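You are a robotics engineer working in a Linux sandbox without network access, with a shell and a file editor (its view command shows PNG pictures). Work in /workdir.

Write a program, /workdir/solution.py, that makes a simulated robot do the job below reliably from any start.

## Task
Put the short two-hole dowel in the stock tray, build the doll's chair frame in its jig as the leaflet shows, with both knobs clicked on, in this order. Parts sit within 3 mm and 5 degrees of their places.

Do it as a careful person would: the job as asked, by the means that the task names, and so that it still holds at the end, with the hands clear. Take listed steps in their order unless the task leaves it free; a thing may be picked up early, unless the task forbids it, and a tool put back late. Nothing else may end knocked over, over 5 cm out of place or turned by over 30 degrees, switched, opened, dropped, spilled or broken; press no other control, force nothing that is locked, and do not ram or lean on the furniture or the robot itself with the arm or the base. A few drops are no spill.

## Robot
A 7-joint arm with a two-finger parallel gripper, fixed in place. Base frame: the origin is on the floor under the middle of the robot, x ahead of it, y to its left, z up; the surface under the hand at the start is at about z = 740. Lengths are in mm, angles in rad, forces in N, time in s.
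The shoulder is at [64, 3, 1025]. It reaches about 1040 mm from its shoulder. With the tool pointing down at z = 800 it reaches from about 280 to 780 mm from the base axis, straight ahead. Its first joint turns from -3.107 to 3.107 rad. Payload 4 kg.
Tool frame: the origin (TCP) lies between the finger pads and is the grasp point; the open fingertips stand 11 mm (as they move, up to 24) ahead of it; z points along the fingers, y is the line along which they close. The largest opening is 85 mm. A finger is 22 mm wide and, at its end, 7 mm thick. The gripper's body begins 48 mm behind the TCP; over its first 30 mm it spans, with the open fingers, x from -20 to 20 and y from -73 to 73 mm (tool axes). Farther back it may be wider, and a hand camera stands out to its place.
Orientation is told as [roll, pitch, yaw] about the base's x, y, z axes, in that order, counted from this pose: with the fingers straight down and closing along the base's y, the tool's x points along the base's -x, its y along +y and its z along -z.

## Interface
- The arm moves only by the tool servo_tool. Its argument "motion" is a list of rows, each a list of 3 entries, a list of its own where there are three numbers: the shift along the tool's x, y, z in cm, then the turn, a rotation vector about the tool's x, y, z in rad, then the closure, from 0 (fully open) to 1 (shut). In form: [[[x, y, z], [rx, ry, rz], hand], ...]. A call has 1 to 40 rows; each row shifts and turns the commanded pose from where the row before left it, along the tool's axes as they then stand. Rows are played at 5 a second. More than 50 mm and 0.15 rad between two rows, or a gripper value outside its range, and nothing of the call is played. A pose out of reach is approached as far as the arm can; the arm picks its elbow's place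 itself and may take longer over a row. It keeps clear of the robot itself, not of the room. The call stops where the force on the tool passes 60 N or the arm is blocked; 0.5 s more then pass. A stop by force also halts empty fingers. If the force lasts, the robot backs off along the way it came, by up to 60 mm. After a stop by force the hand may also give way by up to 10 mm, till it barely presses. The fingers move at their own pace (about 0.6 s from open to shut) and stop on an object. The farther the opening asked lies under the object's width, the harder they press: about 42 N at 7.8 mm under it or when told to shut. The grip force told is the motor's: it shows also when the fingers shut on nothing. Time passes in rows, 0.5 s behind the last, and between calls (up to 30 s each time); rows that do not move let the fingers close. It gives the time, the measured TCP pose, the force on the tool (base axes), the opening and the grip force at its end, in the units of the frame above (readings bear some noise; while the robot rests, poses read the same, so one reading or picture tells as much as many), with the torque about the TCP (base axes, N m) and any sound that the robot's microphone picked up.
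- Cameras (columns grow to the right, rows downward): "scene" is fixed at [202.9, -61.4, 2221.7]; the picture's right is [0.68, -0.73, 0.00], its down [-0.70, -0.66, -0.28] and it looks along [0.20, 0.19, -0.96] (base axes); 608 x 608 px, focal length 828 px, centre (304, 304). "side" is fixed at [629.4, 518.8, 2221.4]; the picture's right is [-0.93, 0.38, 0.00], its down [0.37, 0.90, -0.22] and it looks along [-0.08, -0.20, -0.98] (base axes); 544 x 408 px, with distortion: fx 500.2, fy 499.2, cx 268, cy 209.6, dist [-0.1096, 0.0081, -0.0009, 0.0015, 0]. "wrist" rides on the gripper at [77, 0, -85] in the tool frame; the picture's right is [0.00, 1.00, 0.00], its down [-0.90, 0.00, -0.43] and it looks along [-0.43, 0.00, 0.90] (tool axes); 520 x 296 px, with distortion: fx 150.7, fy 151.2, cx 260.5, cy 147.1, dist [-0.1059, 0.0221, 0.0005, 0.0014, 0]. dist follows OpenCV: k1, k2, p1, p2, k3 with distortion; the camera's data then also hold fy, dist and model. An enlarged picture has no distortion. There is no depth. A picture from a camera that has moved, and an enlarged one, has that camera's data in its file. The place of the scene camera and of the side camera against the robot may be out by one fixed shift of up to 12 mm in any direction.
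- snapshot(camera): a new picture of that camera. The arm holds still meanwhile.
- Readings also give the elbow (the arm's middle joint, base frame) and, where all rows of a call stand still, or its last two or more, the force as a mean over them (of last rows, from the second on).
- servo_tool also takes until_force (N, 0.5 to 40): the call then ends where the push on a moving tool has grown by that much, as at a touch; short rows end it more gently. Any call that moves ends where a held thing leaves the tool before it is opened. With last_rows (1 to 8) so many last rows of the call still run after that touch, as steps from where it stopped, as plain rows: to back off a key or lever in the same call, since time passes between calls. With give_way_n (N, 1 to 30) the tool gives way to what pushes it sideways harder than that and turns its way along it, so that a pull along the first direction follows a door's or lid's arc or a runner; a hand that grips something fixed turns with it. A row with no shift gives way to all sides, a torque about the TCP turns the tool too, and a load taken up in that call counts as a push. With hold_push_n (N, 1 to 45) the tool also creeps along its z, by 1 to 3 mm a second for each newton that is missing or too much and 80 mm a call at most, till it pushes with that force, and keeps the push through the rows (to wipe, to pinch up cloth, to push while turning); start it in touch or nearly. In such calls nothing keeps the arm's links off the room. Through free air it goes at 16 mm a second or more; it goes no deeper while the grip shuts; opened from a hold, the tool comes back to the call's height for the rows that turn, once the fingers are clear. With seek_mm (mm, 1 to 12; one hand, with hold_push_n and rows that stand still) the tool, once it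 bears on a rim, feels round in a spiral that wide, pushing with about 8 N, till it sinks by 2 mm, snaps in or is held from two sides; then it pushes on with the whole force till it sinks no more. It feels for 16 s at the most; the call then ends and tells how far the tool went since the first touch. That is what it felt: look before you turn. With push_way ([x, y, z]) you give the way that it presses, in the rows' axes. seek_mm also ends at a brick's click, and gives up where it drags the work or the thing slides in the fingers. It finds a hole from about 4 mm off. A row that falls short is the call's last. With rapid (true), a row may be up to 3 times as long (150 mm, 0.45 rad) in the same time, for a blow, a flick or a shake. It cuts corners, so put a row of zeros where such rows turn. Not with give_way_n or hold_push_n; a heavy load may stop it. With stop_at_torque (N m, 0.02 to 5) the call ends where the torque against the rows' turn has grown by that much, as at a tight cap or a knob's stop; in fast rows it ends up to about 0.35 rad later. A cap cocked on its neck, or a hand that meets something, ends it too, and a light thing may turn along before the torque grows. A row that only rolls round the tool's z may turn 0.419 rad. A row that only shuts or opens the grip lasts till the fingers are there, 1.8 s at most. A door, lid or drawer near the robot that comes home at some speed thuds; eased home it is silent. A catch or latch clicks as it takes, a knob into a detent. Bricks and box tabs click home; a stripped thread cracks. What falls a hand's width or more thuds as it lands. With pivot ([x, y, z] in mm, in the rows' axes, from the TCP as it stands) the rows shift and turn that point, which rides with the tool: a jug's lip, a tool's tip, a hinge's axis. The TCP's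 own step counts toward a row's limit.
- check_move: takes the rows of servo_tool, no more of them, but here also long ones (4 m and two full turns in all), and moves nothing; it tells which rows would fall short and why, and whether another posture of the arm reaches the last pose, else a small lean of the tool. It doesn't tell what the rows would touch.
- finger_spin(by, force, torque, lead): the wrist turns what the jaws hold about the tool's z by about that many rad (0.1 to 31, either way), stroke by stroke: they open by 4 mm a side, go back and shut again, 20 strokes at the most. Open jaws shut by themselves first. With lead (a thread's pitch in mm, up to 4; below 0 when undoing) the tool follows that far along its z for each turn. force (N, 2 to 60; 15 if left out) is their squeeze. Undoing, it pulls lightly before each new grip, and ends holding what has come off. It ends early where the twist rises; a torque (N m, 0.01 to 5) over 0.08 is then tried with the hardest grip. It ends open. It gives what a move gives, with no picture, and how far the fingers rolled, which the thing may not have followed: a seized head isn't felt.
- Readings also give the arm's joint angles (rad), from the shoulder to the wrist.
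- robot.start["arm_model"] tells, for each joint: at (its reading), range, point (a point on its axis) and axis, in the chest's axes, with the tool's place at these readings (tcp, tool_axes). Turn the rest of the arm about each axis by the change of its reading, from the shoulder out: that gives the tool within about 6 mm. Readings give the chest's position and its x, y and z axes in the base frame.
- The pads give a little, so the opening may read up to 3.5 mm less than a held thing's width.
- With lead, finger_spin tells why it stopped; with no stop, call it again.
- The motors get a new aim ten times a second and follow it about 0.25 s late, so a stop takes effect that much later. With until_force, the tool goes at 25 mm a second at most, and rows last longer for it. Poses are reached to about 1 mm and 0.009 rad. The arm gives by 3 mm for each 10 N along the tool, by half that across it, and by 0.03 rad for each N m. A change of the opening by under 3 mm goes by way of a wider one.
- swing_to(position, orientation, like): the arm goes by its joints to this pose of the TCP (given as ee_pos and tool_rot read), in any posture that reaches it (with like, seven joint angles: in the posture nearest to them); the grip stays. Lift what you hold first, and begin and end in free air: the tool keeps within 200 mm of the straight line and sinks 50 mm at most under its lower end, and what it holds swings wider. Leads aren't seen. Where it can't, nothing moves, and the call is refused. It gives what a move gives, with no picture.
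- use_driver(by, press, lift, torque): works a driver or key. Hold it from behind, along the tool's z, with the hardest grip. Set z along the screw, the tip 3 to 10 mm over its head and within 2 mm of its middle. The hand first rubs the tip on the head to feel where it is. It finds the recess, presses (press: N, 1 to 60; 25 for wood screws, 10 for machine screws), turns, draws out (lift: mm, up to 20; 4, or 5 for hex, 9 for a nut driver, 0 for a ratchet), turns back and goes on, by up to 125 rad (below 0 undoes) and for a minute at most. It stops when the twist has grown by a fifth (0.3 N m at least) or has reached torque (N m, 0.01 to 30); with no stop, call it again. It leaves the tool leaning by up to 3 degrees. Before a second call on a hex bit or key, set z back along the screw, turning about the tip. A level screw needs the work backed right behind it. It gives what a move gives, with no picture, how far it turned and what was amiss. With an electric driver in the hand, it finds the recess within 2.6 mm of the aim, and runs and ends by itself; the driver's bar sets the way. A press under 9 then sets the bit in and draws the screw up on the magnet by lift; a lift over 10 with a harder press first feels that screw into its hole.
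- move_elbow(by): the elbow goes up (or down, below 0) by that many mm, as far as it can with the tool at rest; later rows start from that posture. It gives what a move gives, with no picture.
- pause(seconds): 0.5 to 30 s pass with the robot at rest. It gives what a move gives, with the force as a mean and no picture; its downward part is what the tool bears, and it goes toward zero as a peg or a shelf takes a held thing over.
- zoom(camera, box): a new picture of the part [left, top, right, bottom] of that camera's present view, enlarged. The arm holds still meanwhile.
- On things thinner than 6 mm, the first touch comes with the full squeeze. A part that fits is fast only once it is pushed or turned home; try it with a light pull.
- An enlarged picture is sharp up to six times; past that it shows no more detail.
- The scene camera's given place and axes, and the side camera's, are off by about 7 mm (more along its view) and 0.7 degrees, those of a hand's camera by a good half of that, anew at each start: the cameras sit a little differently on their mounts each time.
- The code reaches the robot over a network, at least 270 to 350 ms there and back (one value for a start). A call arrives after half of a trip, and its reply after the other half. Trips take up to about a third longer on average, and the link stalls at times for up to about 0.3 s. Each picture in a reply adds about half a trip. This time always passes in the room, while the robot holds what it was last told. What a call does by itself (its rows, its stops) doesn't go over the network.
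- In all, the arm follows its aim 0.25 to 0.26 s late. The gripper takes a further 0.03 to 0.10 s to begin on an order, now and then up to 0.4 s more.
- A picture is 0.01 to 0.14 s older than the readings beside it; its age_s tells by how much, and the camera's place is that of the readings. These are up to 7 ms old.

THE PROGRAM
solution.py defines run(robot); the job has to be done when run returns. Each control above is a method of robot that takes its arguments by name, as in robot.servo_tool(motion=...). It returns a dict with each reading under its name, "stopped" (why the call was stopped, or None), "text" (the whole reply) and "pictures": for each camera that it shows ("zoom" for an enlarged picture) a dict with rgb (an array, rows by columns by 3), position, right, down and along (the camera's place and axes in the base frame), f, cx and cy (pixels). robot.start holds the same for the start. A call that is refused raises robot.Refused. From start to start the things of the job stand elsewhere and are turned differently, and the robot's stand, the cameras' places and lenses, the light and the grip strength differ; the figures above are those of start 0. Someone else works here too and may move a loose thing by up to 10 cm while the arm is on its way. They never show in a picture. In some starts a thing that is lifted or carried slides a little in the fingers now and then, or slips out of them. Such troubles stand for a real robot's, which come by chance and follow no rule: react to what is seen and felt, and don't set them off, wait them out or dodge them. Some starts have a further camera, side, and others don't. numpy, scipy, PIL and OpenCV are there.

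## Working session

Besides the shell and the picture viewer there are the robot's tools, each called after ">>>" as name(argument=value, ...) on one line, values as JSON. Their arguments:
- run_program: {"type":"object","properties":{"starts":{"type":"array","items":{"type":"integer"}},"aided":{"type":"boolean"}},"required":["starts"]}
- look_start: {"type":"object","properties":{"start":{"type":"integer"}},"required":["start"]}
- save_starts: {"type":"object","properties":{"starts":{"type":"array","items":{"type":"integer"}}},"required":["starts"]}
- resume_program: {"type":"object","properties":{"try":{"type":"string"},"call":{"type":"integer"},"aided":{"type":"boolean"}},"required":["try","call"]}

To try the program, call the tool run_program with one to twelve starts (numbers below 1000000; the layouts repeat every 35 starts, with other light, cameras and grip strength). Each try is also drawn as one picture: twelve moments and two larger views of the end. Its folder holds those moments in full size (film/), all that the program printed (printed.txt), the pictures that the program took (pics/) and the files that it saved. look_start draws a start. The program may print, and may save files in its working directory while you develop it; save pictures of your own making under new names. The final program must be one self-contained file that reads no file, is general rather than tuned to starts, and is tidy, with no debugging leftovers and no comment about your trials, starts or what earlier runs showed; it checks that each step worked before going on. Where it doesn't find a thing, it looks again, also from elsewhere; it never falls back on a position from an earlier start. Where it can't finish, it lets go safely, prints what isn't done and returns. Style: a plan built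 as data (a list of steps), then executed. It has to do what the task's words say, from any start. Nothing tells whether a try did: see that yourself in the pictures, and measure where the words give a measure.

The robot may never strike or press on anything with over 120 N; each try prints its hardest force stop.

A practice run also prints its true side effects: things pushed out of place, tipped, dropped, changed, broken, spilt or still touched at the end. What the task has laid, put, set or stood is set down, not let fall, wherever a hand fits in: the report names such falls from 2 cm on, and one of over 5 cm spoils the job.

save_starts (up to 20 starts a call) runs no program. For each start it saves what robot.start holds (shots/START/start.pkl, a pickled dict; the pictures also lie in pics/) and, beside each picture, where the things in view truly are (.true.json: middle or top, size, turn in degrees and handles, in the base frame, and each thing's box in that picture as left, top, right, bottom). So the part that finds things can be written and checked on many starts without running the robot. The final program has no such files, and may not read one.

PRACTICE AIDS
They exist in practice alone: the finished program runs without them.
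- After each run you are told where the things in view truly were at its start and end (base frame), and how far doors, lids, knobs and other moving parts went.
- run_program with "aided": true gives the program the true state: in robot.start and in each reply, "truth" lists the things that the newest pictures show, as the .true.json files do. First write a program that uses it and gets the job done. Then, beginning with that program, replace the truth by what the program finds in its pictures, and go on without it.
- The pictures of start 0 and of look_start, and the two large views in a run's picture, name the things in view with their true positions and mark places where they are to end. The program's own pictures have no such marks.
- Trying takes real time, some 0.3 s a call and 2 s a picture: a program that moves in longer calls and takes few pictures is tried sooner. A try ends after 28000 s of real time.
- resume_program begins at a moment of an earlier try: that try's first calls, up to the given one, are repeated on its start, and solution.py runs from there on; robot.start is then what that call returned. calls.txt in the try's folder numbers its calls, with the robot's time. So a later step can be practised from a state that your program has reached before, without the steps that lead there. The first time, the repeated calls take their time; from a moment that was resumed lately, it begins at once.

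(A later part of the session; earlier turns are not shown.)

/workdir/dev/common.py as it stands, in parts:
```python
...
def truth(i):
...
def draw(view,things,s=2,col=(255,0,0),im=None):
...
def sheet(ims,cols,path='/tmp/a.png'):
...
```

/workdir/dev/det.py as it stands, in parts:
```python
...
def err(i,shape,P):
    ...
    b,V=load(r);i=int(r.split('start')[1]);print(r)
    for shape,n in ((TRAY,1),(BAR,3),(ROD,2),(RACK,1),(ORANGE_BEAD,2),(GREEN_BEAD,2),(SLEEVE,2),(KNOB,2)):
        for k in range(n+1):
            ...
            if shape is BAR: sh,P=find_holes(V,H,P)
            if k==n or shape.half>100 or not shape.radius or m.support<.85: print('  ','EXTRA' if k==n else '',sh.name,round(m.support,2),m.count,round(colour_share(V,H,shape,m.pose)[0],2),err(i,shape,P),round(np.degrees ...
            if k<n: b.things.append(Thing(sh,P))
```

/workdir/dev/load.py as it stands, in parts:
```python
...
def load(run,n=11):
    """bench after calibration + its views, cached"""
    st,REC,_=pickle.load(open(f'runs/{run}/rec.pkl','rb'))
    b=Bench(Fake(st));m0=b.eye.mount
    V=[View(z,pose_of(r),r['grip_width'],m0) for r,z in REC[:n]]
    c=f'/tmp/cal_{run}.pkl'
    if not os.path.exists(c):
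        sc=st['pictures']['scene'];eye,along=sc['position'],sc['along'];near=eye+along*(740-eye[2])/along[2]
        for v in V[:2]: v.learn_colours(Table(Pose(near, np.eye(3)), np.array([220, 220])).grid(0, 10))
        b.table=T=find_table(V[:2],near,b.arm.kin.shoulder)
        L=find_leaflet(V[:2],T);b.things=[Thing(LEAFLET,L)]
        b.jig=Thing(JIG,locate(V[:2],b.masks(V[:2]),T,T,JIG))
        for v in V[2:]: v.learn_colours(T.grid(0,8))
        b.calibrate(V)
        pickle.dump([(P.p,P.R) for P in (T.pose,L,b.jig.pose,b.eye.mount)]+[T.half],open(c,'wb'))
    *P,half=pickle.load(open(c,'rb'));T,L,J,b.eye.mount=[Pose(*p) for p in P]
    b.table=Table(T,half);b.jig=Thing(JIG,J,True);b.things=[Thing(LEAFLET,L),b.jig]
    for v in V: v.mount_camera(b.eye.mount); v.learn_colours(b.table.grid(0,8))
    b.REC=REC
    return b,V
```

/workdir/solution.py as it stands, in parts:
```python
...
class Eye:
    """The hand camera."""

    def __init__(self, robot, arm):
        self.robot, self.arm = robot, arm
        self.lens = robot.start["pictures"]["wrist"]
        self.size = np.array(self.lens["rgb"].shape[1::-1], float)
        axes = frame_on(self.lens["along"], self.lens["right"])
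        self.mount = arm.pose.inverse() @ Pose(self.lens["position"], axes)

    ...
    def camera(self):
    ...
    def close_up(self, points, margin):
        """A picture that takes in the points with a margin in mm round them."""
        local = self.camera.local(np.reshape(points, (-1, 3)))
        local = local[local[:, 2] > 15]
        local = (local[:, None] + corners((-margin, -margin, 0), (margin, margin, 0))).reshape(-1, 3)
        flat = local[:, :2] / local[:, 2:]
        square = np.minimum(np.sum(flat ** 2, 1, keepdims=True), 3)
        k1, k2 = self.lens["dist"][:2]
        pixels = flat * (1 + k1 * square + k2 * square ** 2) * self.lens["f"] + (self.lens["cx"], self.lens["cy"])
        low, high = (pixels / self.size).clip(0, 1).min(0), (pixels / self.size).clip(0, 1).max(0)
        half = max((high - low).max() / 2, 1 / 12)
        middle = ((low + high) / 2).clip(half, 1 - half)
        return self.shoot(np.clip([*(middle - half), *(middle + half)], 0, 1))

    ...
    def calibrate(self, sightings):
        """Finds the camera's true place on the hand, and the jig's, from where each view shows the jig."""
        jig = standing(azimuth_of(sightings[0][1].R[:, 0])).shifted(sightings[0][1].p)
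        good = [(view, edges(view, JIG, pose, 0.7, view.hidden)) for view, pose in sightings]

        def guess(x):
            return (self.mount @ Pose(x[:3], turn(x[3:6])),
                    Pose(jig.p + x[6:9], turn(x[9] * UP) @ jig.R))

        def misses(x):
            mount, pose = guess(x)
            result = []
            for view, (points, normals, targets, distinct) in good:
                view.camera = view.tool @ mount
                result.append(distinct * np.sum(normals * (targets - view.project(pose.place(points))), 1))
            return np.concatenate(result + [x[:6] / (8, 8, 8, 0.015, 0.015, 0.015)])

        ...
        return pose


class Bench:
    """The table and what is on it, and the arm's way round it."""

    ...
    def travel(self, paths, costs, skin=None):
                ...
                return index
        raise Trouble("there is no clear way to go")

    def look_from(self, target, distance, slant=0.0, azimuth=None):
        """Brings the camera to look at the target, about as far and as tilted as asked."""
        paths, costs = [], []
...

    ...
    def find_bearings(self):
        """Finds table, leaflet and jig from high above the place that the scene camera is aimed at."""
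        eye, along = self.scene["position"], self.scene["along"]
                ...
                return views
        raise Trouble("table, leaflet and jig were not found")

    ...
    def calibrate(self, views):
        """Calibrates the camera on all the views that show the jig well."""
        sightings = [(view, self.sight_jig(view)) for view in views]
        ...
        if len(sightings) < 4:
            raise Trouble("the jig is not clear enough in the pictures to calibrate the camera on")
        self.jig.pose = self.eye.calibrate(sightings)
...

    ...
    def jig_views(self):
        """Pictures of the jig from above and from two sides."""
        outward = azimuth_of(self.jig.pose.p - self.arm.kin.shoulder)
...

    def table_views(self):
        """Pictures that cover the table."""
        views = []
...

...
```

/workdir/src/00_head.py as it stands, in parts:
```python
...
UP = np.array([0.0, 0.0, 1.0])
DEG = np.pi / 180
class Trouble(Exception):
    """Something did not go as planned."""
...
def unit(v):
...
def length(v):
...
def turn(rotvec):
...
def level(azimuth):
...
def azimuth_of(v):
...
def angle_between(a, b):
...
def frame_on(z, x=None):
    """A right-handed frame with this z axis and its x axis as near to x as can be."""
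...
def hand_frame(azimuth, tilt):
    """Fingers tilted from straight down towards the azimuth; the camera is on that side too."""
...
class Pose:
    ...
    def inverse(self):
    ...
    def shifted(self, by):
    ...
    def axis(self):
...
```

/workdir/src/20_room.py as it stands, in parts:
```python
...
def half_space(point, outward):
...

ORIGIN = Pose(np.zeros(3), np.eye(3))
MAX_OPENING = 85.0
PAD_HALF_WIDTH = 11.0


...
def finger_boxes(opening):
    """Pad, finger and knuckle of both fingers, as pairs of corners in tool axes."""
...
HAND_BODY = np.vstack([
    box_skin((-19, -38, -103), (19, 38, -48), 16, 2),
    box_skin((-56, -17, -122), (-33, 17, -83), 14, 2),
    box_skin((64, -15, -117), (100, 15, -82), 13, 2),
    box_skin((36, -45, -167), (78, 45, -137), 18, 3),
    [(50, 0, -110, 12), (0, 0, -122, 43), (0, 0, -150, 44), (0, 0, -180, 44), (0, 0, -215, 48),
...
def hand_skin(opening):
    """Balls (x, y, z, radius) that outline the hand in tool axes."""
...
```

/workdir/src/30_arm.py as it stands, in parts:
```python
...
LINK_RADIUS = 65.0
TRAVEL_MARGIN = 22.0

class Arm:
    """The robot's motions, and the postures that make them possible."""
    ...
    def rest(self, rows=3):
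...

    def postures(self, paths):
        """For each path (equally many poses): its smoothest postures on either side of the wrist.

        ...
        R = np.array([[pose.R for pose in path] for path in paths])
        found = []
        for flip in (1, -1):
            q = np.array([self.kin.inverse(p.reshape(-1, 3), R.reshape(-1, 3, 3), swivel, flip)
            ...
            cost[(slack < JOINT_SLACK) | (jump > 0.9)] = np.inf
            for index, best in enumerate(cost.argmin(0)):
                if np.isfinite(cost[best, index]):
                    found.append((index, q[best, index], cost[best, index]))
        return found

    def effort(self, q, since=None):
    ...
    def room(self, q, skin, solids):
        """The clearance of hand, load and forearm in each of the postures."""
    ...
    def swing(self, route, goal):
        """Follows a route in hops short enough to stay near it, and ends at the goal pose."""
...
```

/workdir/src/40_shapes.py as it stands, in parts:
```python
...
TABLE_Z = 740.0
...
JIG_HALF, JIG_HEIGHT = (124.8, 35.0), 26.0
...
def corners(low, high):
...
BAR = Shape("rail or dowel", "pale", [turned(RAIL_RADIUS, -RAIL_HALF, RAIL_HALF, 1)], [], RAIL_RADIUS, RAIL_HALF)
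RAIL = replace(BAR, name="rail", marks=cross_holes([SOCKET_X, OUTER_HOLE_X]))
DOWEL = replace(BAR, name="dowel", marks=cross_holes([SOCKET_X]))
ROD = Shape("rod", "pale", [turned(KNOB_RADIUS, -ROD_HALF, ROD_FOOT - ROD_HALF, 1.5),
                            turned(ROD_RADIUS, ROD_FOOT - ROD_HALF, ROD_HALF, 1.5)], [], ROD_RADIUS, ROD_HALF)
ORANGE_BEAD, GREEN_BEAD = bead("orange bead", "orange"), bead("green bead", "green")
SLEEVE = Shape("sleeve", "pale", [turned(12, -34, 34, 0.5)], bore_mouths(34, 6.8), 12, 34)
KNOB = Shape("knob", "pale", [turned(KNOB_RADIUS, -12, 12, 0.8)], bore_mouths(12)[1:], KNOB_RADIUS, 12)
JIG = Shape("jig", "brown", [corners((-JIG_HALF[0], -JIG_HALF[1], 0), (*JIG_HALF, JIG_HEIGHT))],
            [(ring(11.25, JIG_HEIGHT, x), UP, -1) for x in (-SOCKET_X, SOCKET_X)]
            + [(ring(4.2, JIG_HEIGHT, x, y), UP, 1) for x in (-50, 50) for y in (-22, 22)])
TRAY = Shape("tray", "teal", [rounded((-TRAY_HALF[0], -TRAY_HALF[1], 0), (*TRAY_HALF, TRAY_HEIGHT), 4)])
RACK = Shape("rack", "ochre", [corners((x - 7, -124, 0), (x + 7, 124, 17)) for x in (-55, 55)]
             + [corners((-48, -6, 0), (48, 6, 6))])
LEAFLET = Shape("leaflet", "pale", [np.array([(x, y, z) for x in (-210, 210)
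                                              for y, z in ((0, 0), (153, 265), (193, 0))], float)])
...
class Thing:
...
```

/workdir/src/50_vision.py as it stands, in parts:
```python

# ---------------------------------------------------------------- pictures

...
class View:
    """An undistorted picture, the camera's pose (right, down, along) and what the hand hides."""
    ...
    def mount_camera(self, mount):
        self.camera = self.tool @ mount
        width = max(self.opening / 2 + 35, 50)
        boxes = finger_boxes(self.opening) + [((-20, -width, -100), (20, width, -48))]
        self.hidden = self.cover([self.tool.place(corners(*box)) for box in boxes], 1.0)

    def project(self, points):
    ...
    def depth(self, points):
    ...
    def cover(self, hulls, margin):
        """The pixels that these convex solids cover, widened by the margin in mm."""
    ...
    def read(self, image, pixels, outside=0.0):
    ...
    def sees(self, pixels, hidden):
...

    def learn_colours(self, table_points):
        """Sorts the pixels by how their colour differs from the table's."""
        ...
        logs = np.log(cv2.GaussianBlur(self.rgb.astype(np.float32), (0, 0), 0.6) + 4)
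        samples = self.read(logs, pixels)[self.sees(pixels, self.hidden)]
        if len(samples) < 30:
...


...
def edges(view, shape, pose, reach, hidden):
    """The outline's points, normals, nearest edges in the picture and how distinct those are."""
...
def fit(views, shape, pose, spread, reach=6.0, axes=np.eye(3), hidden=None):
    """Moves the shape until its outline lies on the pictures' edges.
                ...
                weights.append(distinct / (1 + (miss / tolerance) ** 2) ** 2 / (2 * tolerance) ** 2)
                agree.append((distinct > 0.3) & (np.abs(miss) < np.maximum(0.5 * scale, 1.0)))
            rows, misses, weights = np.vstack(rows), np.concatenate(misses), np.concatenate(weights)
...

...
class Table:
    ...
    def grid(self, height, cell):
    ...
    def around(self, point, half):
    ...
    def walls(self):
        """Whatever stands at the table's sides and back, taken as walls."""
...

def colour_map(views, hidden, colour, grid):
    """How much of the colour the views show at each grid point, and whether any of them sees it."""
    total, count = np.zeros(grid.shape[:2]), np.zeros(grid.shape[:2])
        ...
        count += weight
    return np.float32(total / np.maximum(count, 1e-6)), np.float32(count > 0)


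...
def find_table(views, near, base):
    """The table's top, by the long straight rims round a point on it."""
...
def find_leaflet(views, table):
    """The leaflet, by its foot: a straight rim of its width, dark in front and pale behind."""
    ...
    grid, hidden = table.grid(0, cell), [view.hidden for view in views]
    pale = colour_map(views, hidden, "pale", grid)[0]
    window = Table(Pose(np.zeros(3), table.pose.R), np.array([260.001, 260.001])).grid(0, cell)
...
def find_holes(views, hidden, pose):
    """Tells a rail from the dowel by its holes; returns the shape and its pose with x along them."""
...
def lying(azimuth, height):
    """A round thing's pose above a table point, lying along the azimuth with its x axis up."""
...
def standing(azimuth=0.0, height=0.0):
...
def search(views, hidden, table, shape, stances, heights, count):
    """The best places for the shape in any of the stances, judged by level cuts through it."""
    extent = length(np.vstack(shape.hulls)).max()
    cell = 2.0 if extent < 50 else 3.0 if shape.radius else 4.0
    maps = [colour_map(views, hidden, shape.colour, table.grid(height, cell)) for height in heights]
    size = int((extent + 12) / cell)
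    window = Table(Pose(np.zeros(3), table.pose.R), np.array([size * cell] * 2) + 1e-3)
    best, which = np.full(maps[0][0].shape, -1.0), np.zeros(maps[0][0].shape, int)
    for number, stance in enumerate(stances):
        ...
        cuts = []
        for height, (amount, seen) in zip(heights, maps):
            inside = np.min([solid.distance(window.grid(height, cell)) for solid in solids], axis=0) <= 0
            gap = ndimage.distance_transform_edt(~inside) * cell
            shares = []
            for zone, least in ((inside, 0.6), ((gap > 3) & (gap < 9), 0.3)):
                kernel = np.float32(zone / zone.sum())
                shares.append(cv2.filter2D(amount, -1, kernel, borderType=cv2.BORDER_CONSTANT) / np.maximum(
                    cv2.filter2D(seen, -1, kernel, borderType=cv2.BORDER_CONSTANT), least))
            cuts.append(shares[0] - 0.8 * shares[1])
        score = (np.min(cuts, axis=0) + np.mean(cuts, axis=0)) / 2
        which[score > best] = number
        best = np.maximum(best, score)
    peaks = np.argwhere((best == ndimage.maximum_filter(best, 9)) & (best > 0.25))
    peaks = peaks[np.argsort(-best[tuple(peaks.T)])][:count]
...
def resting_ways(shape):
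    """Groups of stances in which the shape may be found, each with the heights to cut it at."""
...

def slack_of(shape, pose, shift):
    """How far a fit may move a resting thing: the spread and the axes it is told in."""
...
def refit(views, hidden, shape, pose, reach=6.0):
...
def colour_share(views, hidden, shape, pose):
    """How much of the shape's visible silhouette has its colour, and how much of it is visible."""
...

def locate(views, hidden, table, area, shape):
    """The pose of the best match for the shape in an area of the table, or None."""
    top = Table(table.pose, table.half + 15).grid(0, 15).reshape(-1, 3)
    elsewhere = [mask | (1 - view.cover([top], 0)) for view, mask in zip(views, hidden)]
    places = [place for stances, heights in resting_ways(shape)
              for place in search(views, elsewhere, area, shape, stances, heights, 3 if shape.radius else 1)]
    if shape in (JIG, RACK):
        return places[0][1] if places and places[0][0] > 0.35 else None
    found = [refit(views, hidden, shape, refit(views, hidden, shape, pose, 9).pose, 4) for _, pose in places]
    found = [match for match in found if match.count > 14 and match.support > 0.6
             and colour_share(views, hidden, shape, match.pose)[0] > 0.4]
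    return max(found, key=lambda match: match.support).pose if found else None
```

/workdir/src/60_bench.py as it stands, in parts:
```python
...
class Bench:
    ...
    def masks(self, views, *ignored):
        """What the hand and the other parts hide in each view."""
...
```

```bash
cd /workdir && cat > /tmp/t.py <<'E'
exec(open('/workdir/dev/load.py').read())
b,V=load('010_start1');H=b.masks(V)
top = Table(b.table.pose, b.table.half + 15).grid(0, 15).reshape(-1, 3)
E=[mask | (1 - view.cover([top], 0)) for view, mask in zip(V, H)]
for st,h in resting_ways(BAR):
    for s,P in search(V,E,b.table,BAR,st,h,5):
        m=refit(V,H,BAR,refit(V,H,BAR,P,9).pose,4);print(round(s,2),P.p,round(azimuth_of(P.axis)/DEG),m.pose.p,round(m.support,2))
g=b.table.grid(24.5,2);a=colour_map(V,E,'pale',g)[0][::-1]
ims=[np.uint8(255*np.dstack([a]*3))]+[draw(v,[],1) for v in (V[0],V[8],V[9],V[10])]+[np.uint8(255*np.dstack([V[10].colours[c] for c in('ochre','pale','brown')]))]
sheet(ims,3)
E
python /tmp/t.py
```

```text
0.83 [596.45 -39.91 752.17] 105 [596.32 -38.62 752.23] 0.94
0.79 [466.29 933.68 752.17] 45 [462.45 938.06 749.93] 0.38
0.78 [430.26 897.59 752.17] 45 [423.7  902.06 748.15] 0.44
0.77 [609.22 -90.81 752.17] 105 [610.91 -92.41 752.51] 0.74
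0.68 [364.55 831.78 752.17] 45 [357.58 838.79 745.87] 0.52
0.8 [844.6   21.81 764.17] 117 [846.32  18.47 764.31] 0.63
0.78 [891.34 -71.5  764.17] 117 [888.33 -68.29 764.28] 0.5
0.77 [874.34 -37.57 764.17] 117 [871.77 -35.21 765.26] 0.67
0.77 [861.59 -12.12 764.17] 117 [863.09 -16.5  764.45] 0.62
0.76 [708.89 -50.43 764.17] 117 [708.83 -48.54 764.24] 0.59
```

View /tmp/a.png

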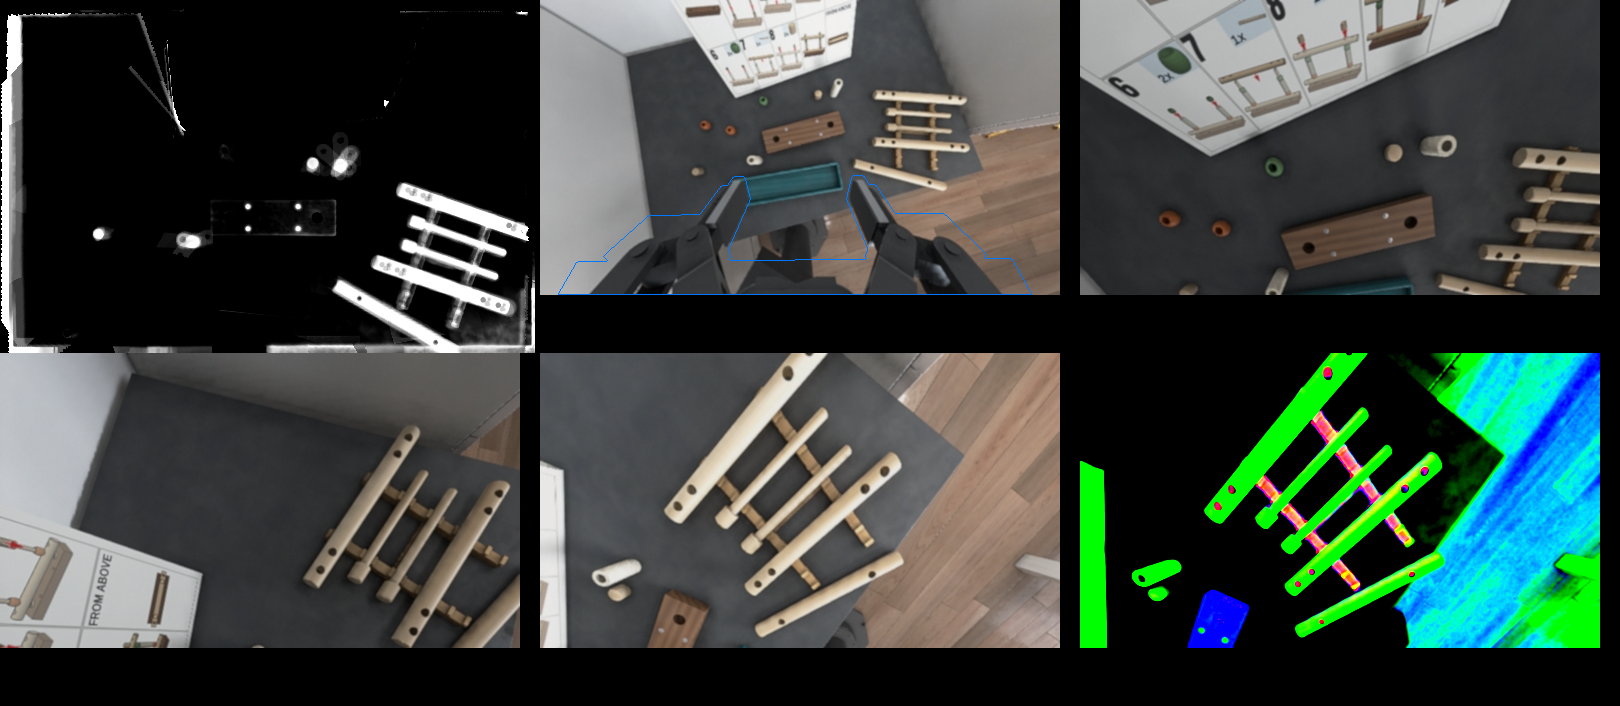

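```bash
cd /workdir && python - <<'E'
s=open('src/50_vision.py').read()
s=s.replace("for zone, least in ((inside, 0.6), ((gap > 3) & (gap < 9), 0.3)):","for zone, least in ((inside, 0.9), ((gap > 3) & (gap < 9), 0.3)):")
s=s.replace("ndimage.maximum_filter(best, 9)","ndimage.maximum_filter(best, 15)")
s=s.replace("np.abs(miss) < np.maximum(0.5 * scale, 1.0)","np.abs(miss) < np.maximum(0.7 * scale, 1.3)")
a=s.index('def locate(')
s=s[:a]+'''def locate(views, hidden, table, area, shape):
    """The pose of the best match for the shape in an area of the table, or None."""
    top = Table(table.pose, table.half).grid(0, 10).reshape(-1, 3)
    elsewhere = [mask | (1 - view.cover([top], 0)) for view, mask in zip(views, hidden)]
    best, least = None, 1.15
    for stances, heights in resting_ways(shape):
        for score, pose in search(views, elsewhere, area, shape, stances, heights, 4 if shape.radius else 1):
            if shape in (JIG, RACK):
                return pose if score > 0.35 else None
            match = refit(views, hidden, shape, refit(views, hidden, shape, pose, 9).pose, 4)
            if (score + match.support > least and match.count > 14 and match.support > 0.6
                    and colour_share(views, hidden, shape, match.pose)[0] > 0.4):
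                best, least = match.pose, score + match.support
    locate.last = least
    return best
'''
s=s.replace('''    extent = length(np.vstack(shape.hulls)).max()
''','''    extent = length(np.vstack(shape.hulls)).max()
''')
open('src/50_vision.py','w').write(s)
s=open('dev/det.py').read().replace("sh.name,round(m.support,2)","sh.name,round(locate.last,2),round(m.support,2)").replace("or m.support<.85","or locate.last<1.5").replace("or shape.half>100 or not shape.radius","or shape is RACK or sh is BAR or length(np.array(eval(err(i,shape,P).split('d=')[1].split(' yaw')[0].replace('[ ','[').replace('[ ','[').replace('  ',' ').replace('  ',' ').replace(' ]',']').replace(' ',',')))[:2])>2")
s=s.replace("((TRAY,1),(BAR,3),(ROD,2),(RACK,1)","((TRAY,1),(BAR,3),(ROD,2),(RACK,1)")
open('dev/det.py','w').write(s)
E
(python dev/det.py 010_start16 010_start29 010_start1 >/tmp/o1 & python dev/det.py 010_start2 010_start3 010_start4 > /tmp/o2; wait; cat /tmp/o1 /tmp/o2)
```

```text
010_start16
    tray 1.36 0.94 570 0.98 stock tray d=[-0.3 -0.6 -5.3] yaw=-0.3  1.8
   EXTRA rod 1.42 0.7 334 0.74 knobbed ro d=[-32.1  52.9  -7.5] yaw=1.3  8.7
    rack 1.42 0.57 801 0.57 no truth  1.5
010_start29
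    tray 1.36 0.89 556 0.96 stock tray d=[-0.6 -0.4 -4.9] yaw=-0.0  1.7
    rail or dowel 1.58 0.9 384 0.91 four-hole  d=[-5.1 15.7 -1.2] yaw=-0.0 22 5.2
    rack 1.15 0.48 661 0.69 long dowel d=[-1.9  1.9 -7.9] yaw=-1.0  1.5
010_start1
    tray 1.23 0.76 694 0.97 stock tray d=[-0.2  0.5 -5.3] yaw=0.5  1.9
    rack 1.15 0.33 582 0.62 no truth  1.5
010_start2
    tray 1.33 0.87 541 0.97 stock tray d=[-0.  -1.1 -5.2] yaw=-0.3  1.9
    rack 1.15 0.29 704 0.72 long dowel d=[-0.4  3.4 -8.2] yaw=0.0  1.5
010_start3
    tray 1.39 0.94 507 0.97 stock tray d=[ 0.8 -0.3 -4.5] yaw=0.3  1.7
   EXTRA rod 1.23 0.72 99 0.66 knobbed ro d=[-227.9  569.8  -10.8] yaw=32.9  9.6
    rack 1.23 0.51 613 0.62 long dowel d=[ 0.4  4.  -7.5] yaw=0.0  1.5
010_start4
    tray 1.31 0.85 594 0.97 stock tray d=[-0.9 -0.8 -5.3] yaw=0.8  1.9
    rack 1.15 0.38 673 0.55 no truth  1.6
```

```bash
cd /workdir
python - <<'E'
s=open('src/50_vision.py').read()
a=s.index("            inside = np.min([solid.distance(window");b=s.index("        score = (np.min(cuts")
s=s[:a]+'''            inside = np.min([solid.distance(window.grid(height, cell)) for solid in solids], axis=0) <= 0
            inside = ndimage.binary_fill_holes(inside)
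            gap = ndimage.distance_transform_edt(~inside) * cell
            border = (gap > 3) & (gap < 9)
            kernel = np.float32(inside / inside.sum() - 0.8 * border / border.sum())
            cuts.append(0.1 + cv2.filter2D(amount, -1, kernel, borderType=cv2.BORDER_CONSTANT))
'''+s[b:]
s=s.replace("        for height, (amount, seen) in zip(heights, maps):","        for height, amount in zip(heights, maps):")
s=s.replace("    maps = [colour_map(views, hidden, shape.colour, table.grid(height, cell)) for height in heights]","    maps = [colour_map(views, hidden, shape.colour, table.grid(height, cell), 0.3) - 0.3 for height in heights]")
s=s.replace("np.full(maps[0][0].shape, -1.0), np.zeros(maps[0][0].shape, int)","np.full(maps[0].shape, -1.0), np.zeros(maps[0].shape, int)")
s=s.replace("cuts.append(0.1 + cv2","cuts.append(cv2")
s=s.replace('''def colour_map(views, hidden, colour, grid):
    """How much of the colour the views show at each grid point, and whether any of them sees it."""''','''def colour_map(views, hidden, colour, grid, unseen):
    """How much of the colour the views show at each grid point."""''')
s=s.replace("    return np.float32(total / np.maximum(count, 1e-6)), np.float32(count > 0)","    return np.float32((total + 1e-6 * unseen) / (count + 1e-6))")
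s=s.replace('colour_map(views, hidden, "pale", grid)[0]','colour_map(views, hidden, "pale", grid, 0.0)')
a=s.index('def slack_of(')
s=s[:a]+'''def refit(views, hidden, shape, pose, reach, rise=None):
    """Fits a resting thing that may be off by about reach, and by about rise in height."""
    rise = reach / 2 if rise is None else rise
    if shape.radius and abs(pose.axis[2]) < 0.9:
        yaw = 0.1 if shape.half > 100 else 0.3
        spread = (rise, reach, reach, yaw, rise / shape.half, 0.2)
        return fit(views, shape, pose, np.array(spread), reach, frame_on(pose.axis, UP), hidden)
    spread = (reach, reach, rise, 0, 0, 0) if shape.radius else (reach, reach, 0, 0, 0, 0.05)
    return fit(views, shape, pose, np.array(spread), reach, np.eye(3), hidden)


def colour_share(views, hidden, shape, pose):
    """How much of the shape's visible silhouette has its colour, and that silhouette's area in mm2."""
    amount = seen = 0.0
    for view, mask in zip(views, hidden):
        inside = view.cover([pose.place(hull) for hull in shape.hulls], 0) > mask
        scale = (view.depth(pose.p) / view.f) ** 2
        amount += view.colours[shape.colour][inside].sum() * scale
        seen += inside.sum() * scale
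    return amount / max(seen, 1), seen


def tumbles(shape, pose):
    """The ways in which a short part may rest about where it seems to stand."""
    if not 0 < shape.half < 20:
        return [pose]
    azimuths = np.arange(0, 360 if shape is KNOB else 180, 30) * DEG
    foot = pose.p - shape.half * UP
    return ([pose] + [lying(azimuth, shape.radius).shifted(foot) for azimuth in azimuths]
            + [pose @ END_FOR_END] * (shape is KNOB))


def locate(views, hidden, table, area, shape):
    """The pose of the best match for the shape in an area of the table, or None."""
    top = table.grid(0, 10).reshape(-1, 3)
    elsewhere = [mask | (1 - view.cover([top], 0)) for view, mask in zip(views, hidden)]
    best, least = None, 1.2
    for stances, heights in resting_ways(shape):
        for score, rough in search(views, elsewhere, area, shape, stances, heights, 3 if shape.radius else 1):
            if shape in (JIG, RACK):
                return rough if score > 0.3 else None
            matches = [refit(views, hidden, shape, refit(views, hidden, shape, pose, 9).pose, 4)
                       for pose in tumbles(shape, rough)]
            match = max(matches, key=lambda option: option.count * (option.support - 0.6))
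            if (score + match.support > least and match.count > 14 and match.support > 0.6
                    and colour_share(views, hidden, shape, match.pose)[0] > 0.4):
                best, least = match.pose, score + match.support
    locate.last = least
    return best
'''
s=s.replace('''        boxes = finger_boxes(self.opening) + [((-20, -width, -100), (20, width, -48))]
        self.hidden = self.cover([self.tool.place(corners(*box)) for box in boxes], 1.0)
''','''        hulls = [corners(*box) for box in finger_boxes(self.opening) + [((-20, -73, -100), (20, 73, -48))]]
        hulls += [np.vstack([hulls[knuckle], corners((-14, 20 * side, -60), (14, 73 * side, -50))])
                  for knuckle, side in ((2, 1), (5, -1))]
        self.hidden = self.cover([self.tool.place(hull) for hull in hulls], 1.0)
''').replace("        width = max(self.opening / 2 + 35, 50)\n","")
open('src/50_vision.py','w').write(s)

s=open('src/20_room.py').read()
s=s.replace("ORIGIN = Pose(np.zeros(3), np.eye(3))\n","").replace("PAD_HALF_WIDTH = 11.0\n","")
s=s.replace("(19, 38, -48), 16, 2)","(19, 38, -48), 13, 3)").replace("(-33, 17, -83), 14, 2)","(-33, 17, -83), 12, 3)").replace("(100, 15, -82), 13, 2)","(100, 15, -82), 12, 3)").replace("(78, 45, -137), 18, 3)","(78, 45, -137), 15, 4)")
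open('src/20_room.py','w').write(s)
s=open('src/00_head.py').read()
s=s.rstrip('\n')+'''


END_FOR_END = Pose(np.zeros(3), np.diag([1.0, -1.0, -1.0]))

'''
open('src/00_head.py','w').write(s)

s=open('src/30_arm.py').read()
a=s.index("    def postures(self, paths):");b=s.index("        found = []\n")
s=s[:a]+'''    def postures(self, p, R):
        """For each path (a row of places p and axes R): its smoothest postures on either side of the wrist.

        Returns the path's index, the postures along it and a cost, for all that the arm can follow.
        """
'''+s[b:]
s=s.replace('''            for index, best in enumerate(cost.argmin(0)):
                if np.isfinite(cost[best, index]):
                    found.append((index, q[best, index], cost[best, index]))
''','''            found += [(index, q[best, index], cost[best, index])
                      for index, best in enumerate(cost.argmin(0)) if np.isfinite(cost[best, index])]
''')
open('src/30_arm.py','w').write(s)
E
cat > src/60_bench.py <<'E'

# ---------------------------------------------------------------- knowing the bench

WHOLE_PICTURE = (0.0, 0.0, 1.0, 1.0)
PAST_THE_FINGERS = (0.2, 0.0, 0.8, 0.58)
SIGHT = unit([-0.1, 0.0, 1.0])  # in tool axes: the middle of what the camera sees past the fingers
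BARS = (BAR, RAIL, DOWEL)
STOCK = ((TRAY, 1), (BAR, 3), (ROD, 2), (RACK, 1), (ORANGE_BEAD, 2), (GREEN_BEAD, 2), (SLEEVE, 2), (KNOB, 2))


class Eye:
    """The hand camera."""

    def __init__(self, robot, arm):
        self.robot, self.arm = robot, arm
        self.lens = robot.start["pictures"]["wrist"]
        self.size = np.array(self.lens["rgb"].shape[1::-1], float)
        axes = frame_on(self.lens["along"], self.lens["right"])
        self.mount = arm.pose.inverse() @ Pose(self.lens["position"], axes)

    def shoot(self, box):
        picture = self.robot.zoom(camera="wrist", box=(np.tile(self.size, 2) * box).tolist())["pictures"]["zoom"]
        return View(picture, self.arm.pose, self.arm.opening, self.mount)

    def close_up(self, points, margin):
        """A picture that takes in the points with a margin in mm round them."""
        local = (self.arm.pose @ self.mount).local(np.reshape(points, (-1, 3)))
        local[:, 2] = np.maximum(local[:, 2], 15)
        local = (local[:, None] + corners((-margin, -margin, 0), (margin, margin, 0))).reshape(-1, 3)
        flat = local[:, :2] / local[:, 2:]
        square = np.minimum(np.sum(flat ** 2, 1, keepdims=True), 3)
        k1, k2 = self.lens["dist"][:2]
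        pixels = flat * (1 + k1 * square + k2 * square ** 2) * self.lens["f"] + (self.lens["cx"], self.lens["cy"])
        low, high = (pixels / self.size).clip(0, 1).min(0), (pixels / self.size).clip(0, 1).max(0)
        half = max((high - low).max() / 2, 1 / 12)
        middle = ((low + high) / 2).clip(half, 1 - half)
        return self.shoot(np.clip([*(middle - half), *(middle + half)], 0, 1))

    def aimed_at(self, target, distance, R):
        return Pose(target - R @ (distance * SIGHT + self.mount.p), R)

    def calibrate(self, sightings):
        """Finds the camera's true place on the hand, and the jig's, from where each view shows the jig."""
        jig = standing(azimuth_of(sightings[0][1].R[:, 0])).shifted(sightings[0][1].p)
        found = [(view, edges(view, JIG, pose, 0.7, view.hidden)) for view, pose in sightings]

        def guess(x):
            return self.mount @ Pose(x[:3], turn(x[3:6])), Pose(jig.p + x[6:9], turn(x[9] * UP) @ jig.R)

        def misses(x):
            mount, pose = guess(x)
            result = []
            for view, (points, normals, targets, distinct) in found:
                view.camera = view.tool @ mount
                result.append(distinct * np.sum(normals * (targets - view.project(pose.place(points))), 1))
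            return np.concatenate(result + [x[:6] / (8, 8, 8, 0.015, 0.015, 0.015)])

        rough = least_squares(misses, np.zeros(10), x_scale="jac").x
        self.mount, pose = guess(least_squares(misses, rough, loss="soft_l1", f_scale=0.3, x_scale="jac").x)
        return pose


@dataclass
class Way:
    """A pose that the arm can take, the posture for it and what it costs."""
    pose: Pose
    posture: np.ndarray
    cost: float


class Bench:
    """The table and what is on it, and the arm's way round it."""

    def __init__(self, robot):
        self.arm = Arm(robot)
        self.eye = Eye(robot, self.arm)
        self.scene = robot.start["pictures"]["scene"]
        self.table = self.jig = None
        self.things = []
        self.load = None  # the thing in the fingers, with its pose in tool axes
        self.headroom = TABLE_Z + 200  # what has not been seen is taken to reach this high

    def loose(self, *shapes):
        return [thing for thing in self.things if thing.shape in shapes and not thing.fixed]

    def solids(self, *ignored):
        return (self.table.walls() if self.table else []) + [
            solid for thing in self.things if thing not in ignored for solid in thing.solids()]

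    def travel(self, ways):
        """Goes by the cheapest of the ways that has a clear route, and returns it."""
        skin = np.vstack([hand_skin(self.arm.opening)] + ([self.load.skin()] if self.load else []))
        solids = self.solids() + [half_space(self.headroom * UP, UP)]
        for way in sorted(ways, key=lambda way: way.cost + EFFORT * self.arm.effort(way.posture))[:60]:
            route = self.arm.room(way.posture[None], skin, solids)[0] > 10 and self.arm.route(way.posture, skin, solids)
            if route:
                self.arm.swing(route, way.pose)
                return way
        raise Trouble("there is no clear way to go")

    def go_to_one_of(self, poses, costs):
        p, R = np.array([[pose.p] for pose in poses]), np.array([[pose.R] for pose in poses])
        self.travel([Way(poses[index], q[0], costs[index] + cost) for index, q, cost in self.arm.postures(p, R)])
        self.arm.rest()

    def look_from(self, target, distance, slant=0.0, azimuth=None):
        """Brings the camera to look at the target, about as far and as tilted as asked."""
        poses, costs = [], []
        for heading, tilt, stretch in product(np.arange(-180, 180, 15) * DEG, np.arange(-15, 61, 15) * DEG,
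                                              (1, 1.25, 1.6)):
            poses.append(self.eye.aimed_at(target, distance * stretch, hand_frame(heading, tilt)))
            astray = 0 if azimuth is None else angle_between(level(heading), level(azimuth))
            costs.append(5 * abs(tilt - slant) + 4 * (stretch - 1) + 1.5 * astray)
        self.go_to_one_of(poses, costs)

    def coloured(self, view):
        hulls = [thing.pose.place(hull) for thing in self.things for hull in thing.shape.hulls]
        view.learn_colours(self.table.grid(0, 6), view.hidden | view.cover(hulls, 2.0))
        return view

    def masks(self, views, thing=None):
        """What the hand and the things above this thing hide in each view; without one, all that is known."""
        others = [other for other in self.things if other is not thing and other.shape not in (JIG, TRAY)]
        hulls = [other.pose.place(hull) for other in others for hull in other.shape.hulls]
        hulls = [hull for hull in hulls if thing is None or hull[:, 2].max() > thing.pose.p[2] + 5]
        carried = [self.load.pose.place(hull) for hull in self.load.shape.hulls] if self.load else []
        return [view.hidden | view.cover(hulls + [view.tool.place(hull) for hull in carried], 1.0) for view in views]

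    def survey(self):
        """Finds everything on the table, and calibrates the camera on the way."""
        views = self.find_bearings() + self.jig_views() + self.table_views()
        self.calibrate(views)
        leaflet = self.loose(LEAFLET)[0]
        leaflet.pose = find_leaflet(views, self.table) or leaflet.pose
        self.take_stock(views, self.table)
        self.headroom = self.table.pose.p[2] + 55

    def find_bearings(self):
        """Finds table, leaflet and jig from high above the place that the scene camera is aimed at."""
        eye, along = self.scene["position"], self.scene["along"]
        near = eye + along * (TABLE_Z - eye[2]) / along[2]
        base = self.arm.kin.shoulder
        outward = azimuth_of(near - base)
        for reach, sideways in ((460, 0), (400, 0.2), (500, -0.2)):
            views = []
            place = base + reach * level(outward + sideways) + (TABLE_Z + 340 - base[2]) * UP
            for tilt in (0.55, 0.2):
                self.go_to_one_of([Pose(place, hand_frame(outward, tilt))], [0])
                view = self.eye.shoot(WHOLE_PICTURE)
                view.learn_colours(Table(Pose(near, np.eye(3)), np.array([220, 220])).grid(0, 10), view.hidden)
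                views.append(view)
            table = find_table(views, near, base)
            leaflet = find_leaflet(views, table)
            self.things = [Thing(LEAFLET, leaflet)] if leaflet else []
            jig = locate(views, self.masks(views), table, table, JIG)
            if jig and leaflet and table.half.min() > 300:
                self.table, self.jig = table, Thing(JIG, jig, fixed=True)
                self.things.append(self.jig)
                self.headroom = TABLE_Z + 80
                return views
        raise Trouble("table, leaflet and jig were not found")

    def jig_views(self):
        """Pictures of the jig from above and from two sides."""
        outward = azimuth_of(self.jig.pose.p - self.arm.kin.shoulder)
        views = []
        for heading, slant, distance in ((0, 0, 200), (-70, 45, 250), (70, 45, 250)):
            self.look_from(self.jig.pose.place(JIG_HEIGHT * UP), distance, slant * DEG, outward + heading * DEG)
            views.append(self.coloured(self.eye.close_up(self.jig.pose.place(JIG.hulls[0]), 15)))
        return views

    def table_views(self):
        """Pictures that cover the table."""
        views = []
        for x, y in ((-0.62, 0.25), (-0.62, -0.55), (0, -0.55), (0, 0.05), (0.62, 0.2), (0.62, -0.55)):
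            self.look_from(self.table.pose.place((*(self.table.half * (x, y)), 0)), 380)
            views.append(self.coloured(self.eye.shoot(PAST_THE_FINGERS)))
        return views

    def views_round(self, place, distance, azimuth=None):
        """Pictures of a place from above and from either side of the azimuth."""
        azimuth = azimuth_of(place - self.arm.kin.shoulder) if azimuth is None else azimuth
        views = []
        for slant, side in ((0, None), (30, 1), (30, -1)):
            self.look_from(place, distance, slant * DEG, side and azimuth + side * np.pi / 2)
            views.append(self.coloured(self.eye.shoot(PAST_THE_FINGERS)))
        return views

    def calibrate(self, views):
        """Calibrates the camera on all the views that show the jig well."""
        sightings = [(view, self.sight_jig(view)) for view in views]
        sightings = [(view, found.pose) for view, found in sightings if found.support > 0.7 and found.count > 80]
        if len(sightings) < 4:
            raise Trouble("the jig is not clear enough in the pictures to calibrate the camera on")
        self.jig.pose = self.eye.calibrate(sightings)
        self.table.pose.p[2] = self.jig.pose.p[2]
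        for view in views:
            view.mount_camera(self.eye.mount)

    def sight_jig(self, view):
        stances = [standing(azimuth_of(self.jig.pose.R[:, 0]) + change * DEG) for change in range(-4, 5, 2)]
        found = search([view], [view.hidden], self.table.around(self.jig.pose.p, 170), JIG, stances, [24], 1)
        spread = np.array([10, 10, 10, 0.02, 0.02, 0.03])
        return max((fit([view], JIG, pose, spread, reach) for pose in [self.jig.pose] + [p for _, p in found]
                    for reach in (4, 8)), key=lambda option: option.support * option.count)

    def missing(self):
        """The shapes of the things that should be on the table, but whose place is not known."""
        known = [thing.shape for thing in self.things + [self.load] if thing]
        known = [BAR if shape in BARS else shape for shape in known]
        return [shape for shape, count in STOCK for _ in range(count - known.count(shape))]

    def take_stock(self, views, area):
        """Adds the missing things that the views show in the area."""
        for shape in self.missing():
            pose = locate(views, self.masks(views), self.table, area, shape)
            if pose:
                thing = Thing(shape, pose)
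                if shape is BAR:
                    thing.shape, thing.pose = find_holes(views, self.masks(views, thing), pose)
                self.things.append(thing)

    def tell_bars_apart(self):
        for bar in self.loose(BAR):
            views = self.views_round(bar.pose.p, 260, azimuth_of(bar.pose.axis))
            hidden = self.masks(views, bar)
            bar.shape, bar.pose = find_holes(views, hidden, refit(views, hidden, BAR, bar.pose, 9).pose)

    def search_for(self, shapes, place=None):
        """Looks for missing things of these shapes, first round the place, then all over the table."""
        def wanted():
            return any(shape in self.missing() for shape in shapes)

        if place is not None and wanted():
            self.take_stock(self.views_round(place, 330), self.table.around(place, 260))
        if wanted():
            self.take_stock(self.table_views(), self.table)

    def find_again(self, things):
        """Forgets where these things were and looks for them."""
        self.things = [thing for thing in self.things if thing not in things]
        for thing in things:
            self.search_for([BAR if thing.shape in BARS else thing.shape], thing.pose.p)

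    def gone_from_view(self):
        """The loose things that a picture from here shows to have left their places."""
        view = self.coloured(self.eye.shoot(WHOLE_PICTURE))
        gone = []
        for thing in self.loose(TRAY, *BARS, ROD, ORANGE_BEAD, GREEN_BEAD, SLEEVE, KNOB):
            share, seen = colour_share([view], self.masks([view], thing), thing.shape, thing.pose)
            near = length(thing.pose.p - view.camera.p) < 400
            if near and seen > max(2 * thing.shape.radius * thing.shape.half, 250) and share < 0.25:
                gone.append(thing)
        return gone

    def measure(self, thing, reach=4.0):
        """Fits a thing to a close picture from here."""
        view = self.eye.close_up(thing.pose.place(np.vstack(thing.shape.hulls)), 12)
        views = [self.coloured(view) if thing.shape is TRAY else view]
        return refit(views, self.masks(views, thing), thing.shape, thing.pose, reach, rise=0.3)
E
sed -i 's/^TRAVEL_MARGIN = 22.0/TRAVEL_MARGIN = 22.0\nEFFORT = 0.25  # the cost of one rad of weighted joint travel/' src/30_arm.py
python - <<'E'
s=open('/workdir/src/50_vision.py').read()
s=s.replace("def learn_colours(self, table_points):","def learn_colours(self, table_points, hidden):").replace("samples = self.read(logs, pixels)[self.sees(pixels, self.hidden)]","samples = self.read(logs, pixels)[self.sees(pixels, hidden)]")
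open('/workdir/src/50_vision.py','w').write(s)
s=open('/workdir/dev/load.py').read()
s=s.replace("grid(0, 10))","grid(0, 10),v.hidden)").replace("v.learn_colours(T.grid(0,8))","b.coloured(v)").replace("v.learn_colours(b.table.grid(0,8))","b.coloured(v)")
s+='''
def stocked(run):
    b,V=load(run);c=f'/tmp/stock_{run}.pkl';S={s.name:s for s in (TRAY,BAR,RAIL,DOWEL,ROD,RACK,ORANGE_BEAD,GREEN_BEAD,SLEEVE,KNOB)}
    if not os.path.exists(c):
        b.take_stock(V,b.table);pickle.dump([(t.shape.name,t.pose.p,t.pose.R) for t in b.things[2:]],open(c,'wb'))
    else: b.things+=[Thing(S[n],Pose(p,R)) for n,p,R in pickle.load(open(c,'rb'))]
    b.headroom=795
    return b,V
'''
open('/workdir/dev/load.py','w').write(s)
E
cat > dev/det.py <<'E'
exec(open('/workdir/dev/load.py').read())
NAME={'tray':'tray inside','rack':'rest','rod':'rod','sleeve':'sleeve','knob':'end knob','orange bead':'bead','green bead':'bead','rail':'four','dowel':'two','rail or dowel':'hole'}
for r in sys.argv[1:]:
    if os.path.exists(f'/tmp/stock_{r}.pkl'): os.remove(f'/tmp/stock_{r}.pkl')
    t0=time.time();b,V=stocked(r);i=int(r.split('start')[1]);out=[];worst=0
    for th in b.things[2:]:
        T=[t for t in truth(i)[1] if NAME[th.shape.name] in t['name']]
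        if not T: continue
        d=min((th.pose.p-t.get('centre',t.get('top')) for t in T),key=length)
        e=length(d if th.shape.radius else d[:2])
        if th.shape is not RACK: worst=max(worst,e)
        if e>(2.5 if th.shape is not RACK else 6) or th.shape is BAR or (0<th.shape.half<50 and th.pose.axis[2]<.99): out.append((th.shape.name,d.round(1),th.pose.axis.round(2)))
    print(r,'missing',[s.name for s in b.missing()],'worst',round(worst,1),out,round(time.time()-t0))
E
(python dev/det.py 010_start16 010_start29 010_start1 >/tmp/o1 2>&1 & python dev/det.py 010_start2 010_start3 010_start4 > /tmp/o2 2>&1; wait; cat /tmp/o1 /tmp/o2)
```

```text
010_start16 missing [] worst 2.0 [] 58
010_start29 missing [] worst 9.4 [('rail or dowel', array([-5.3,  7.8, -0.1]), array([-0.52,  0.85,  0.08]))] 62
010_start1 missing [] worst 1.4 [] 71
010_start2 missing [] worst 1.8 [] 49
010_start3 missing [] worst 1.2 [] 70
010_start4 missing [] worst 1.2 [] 71
```

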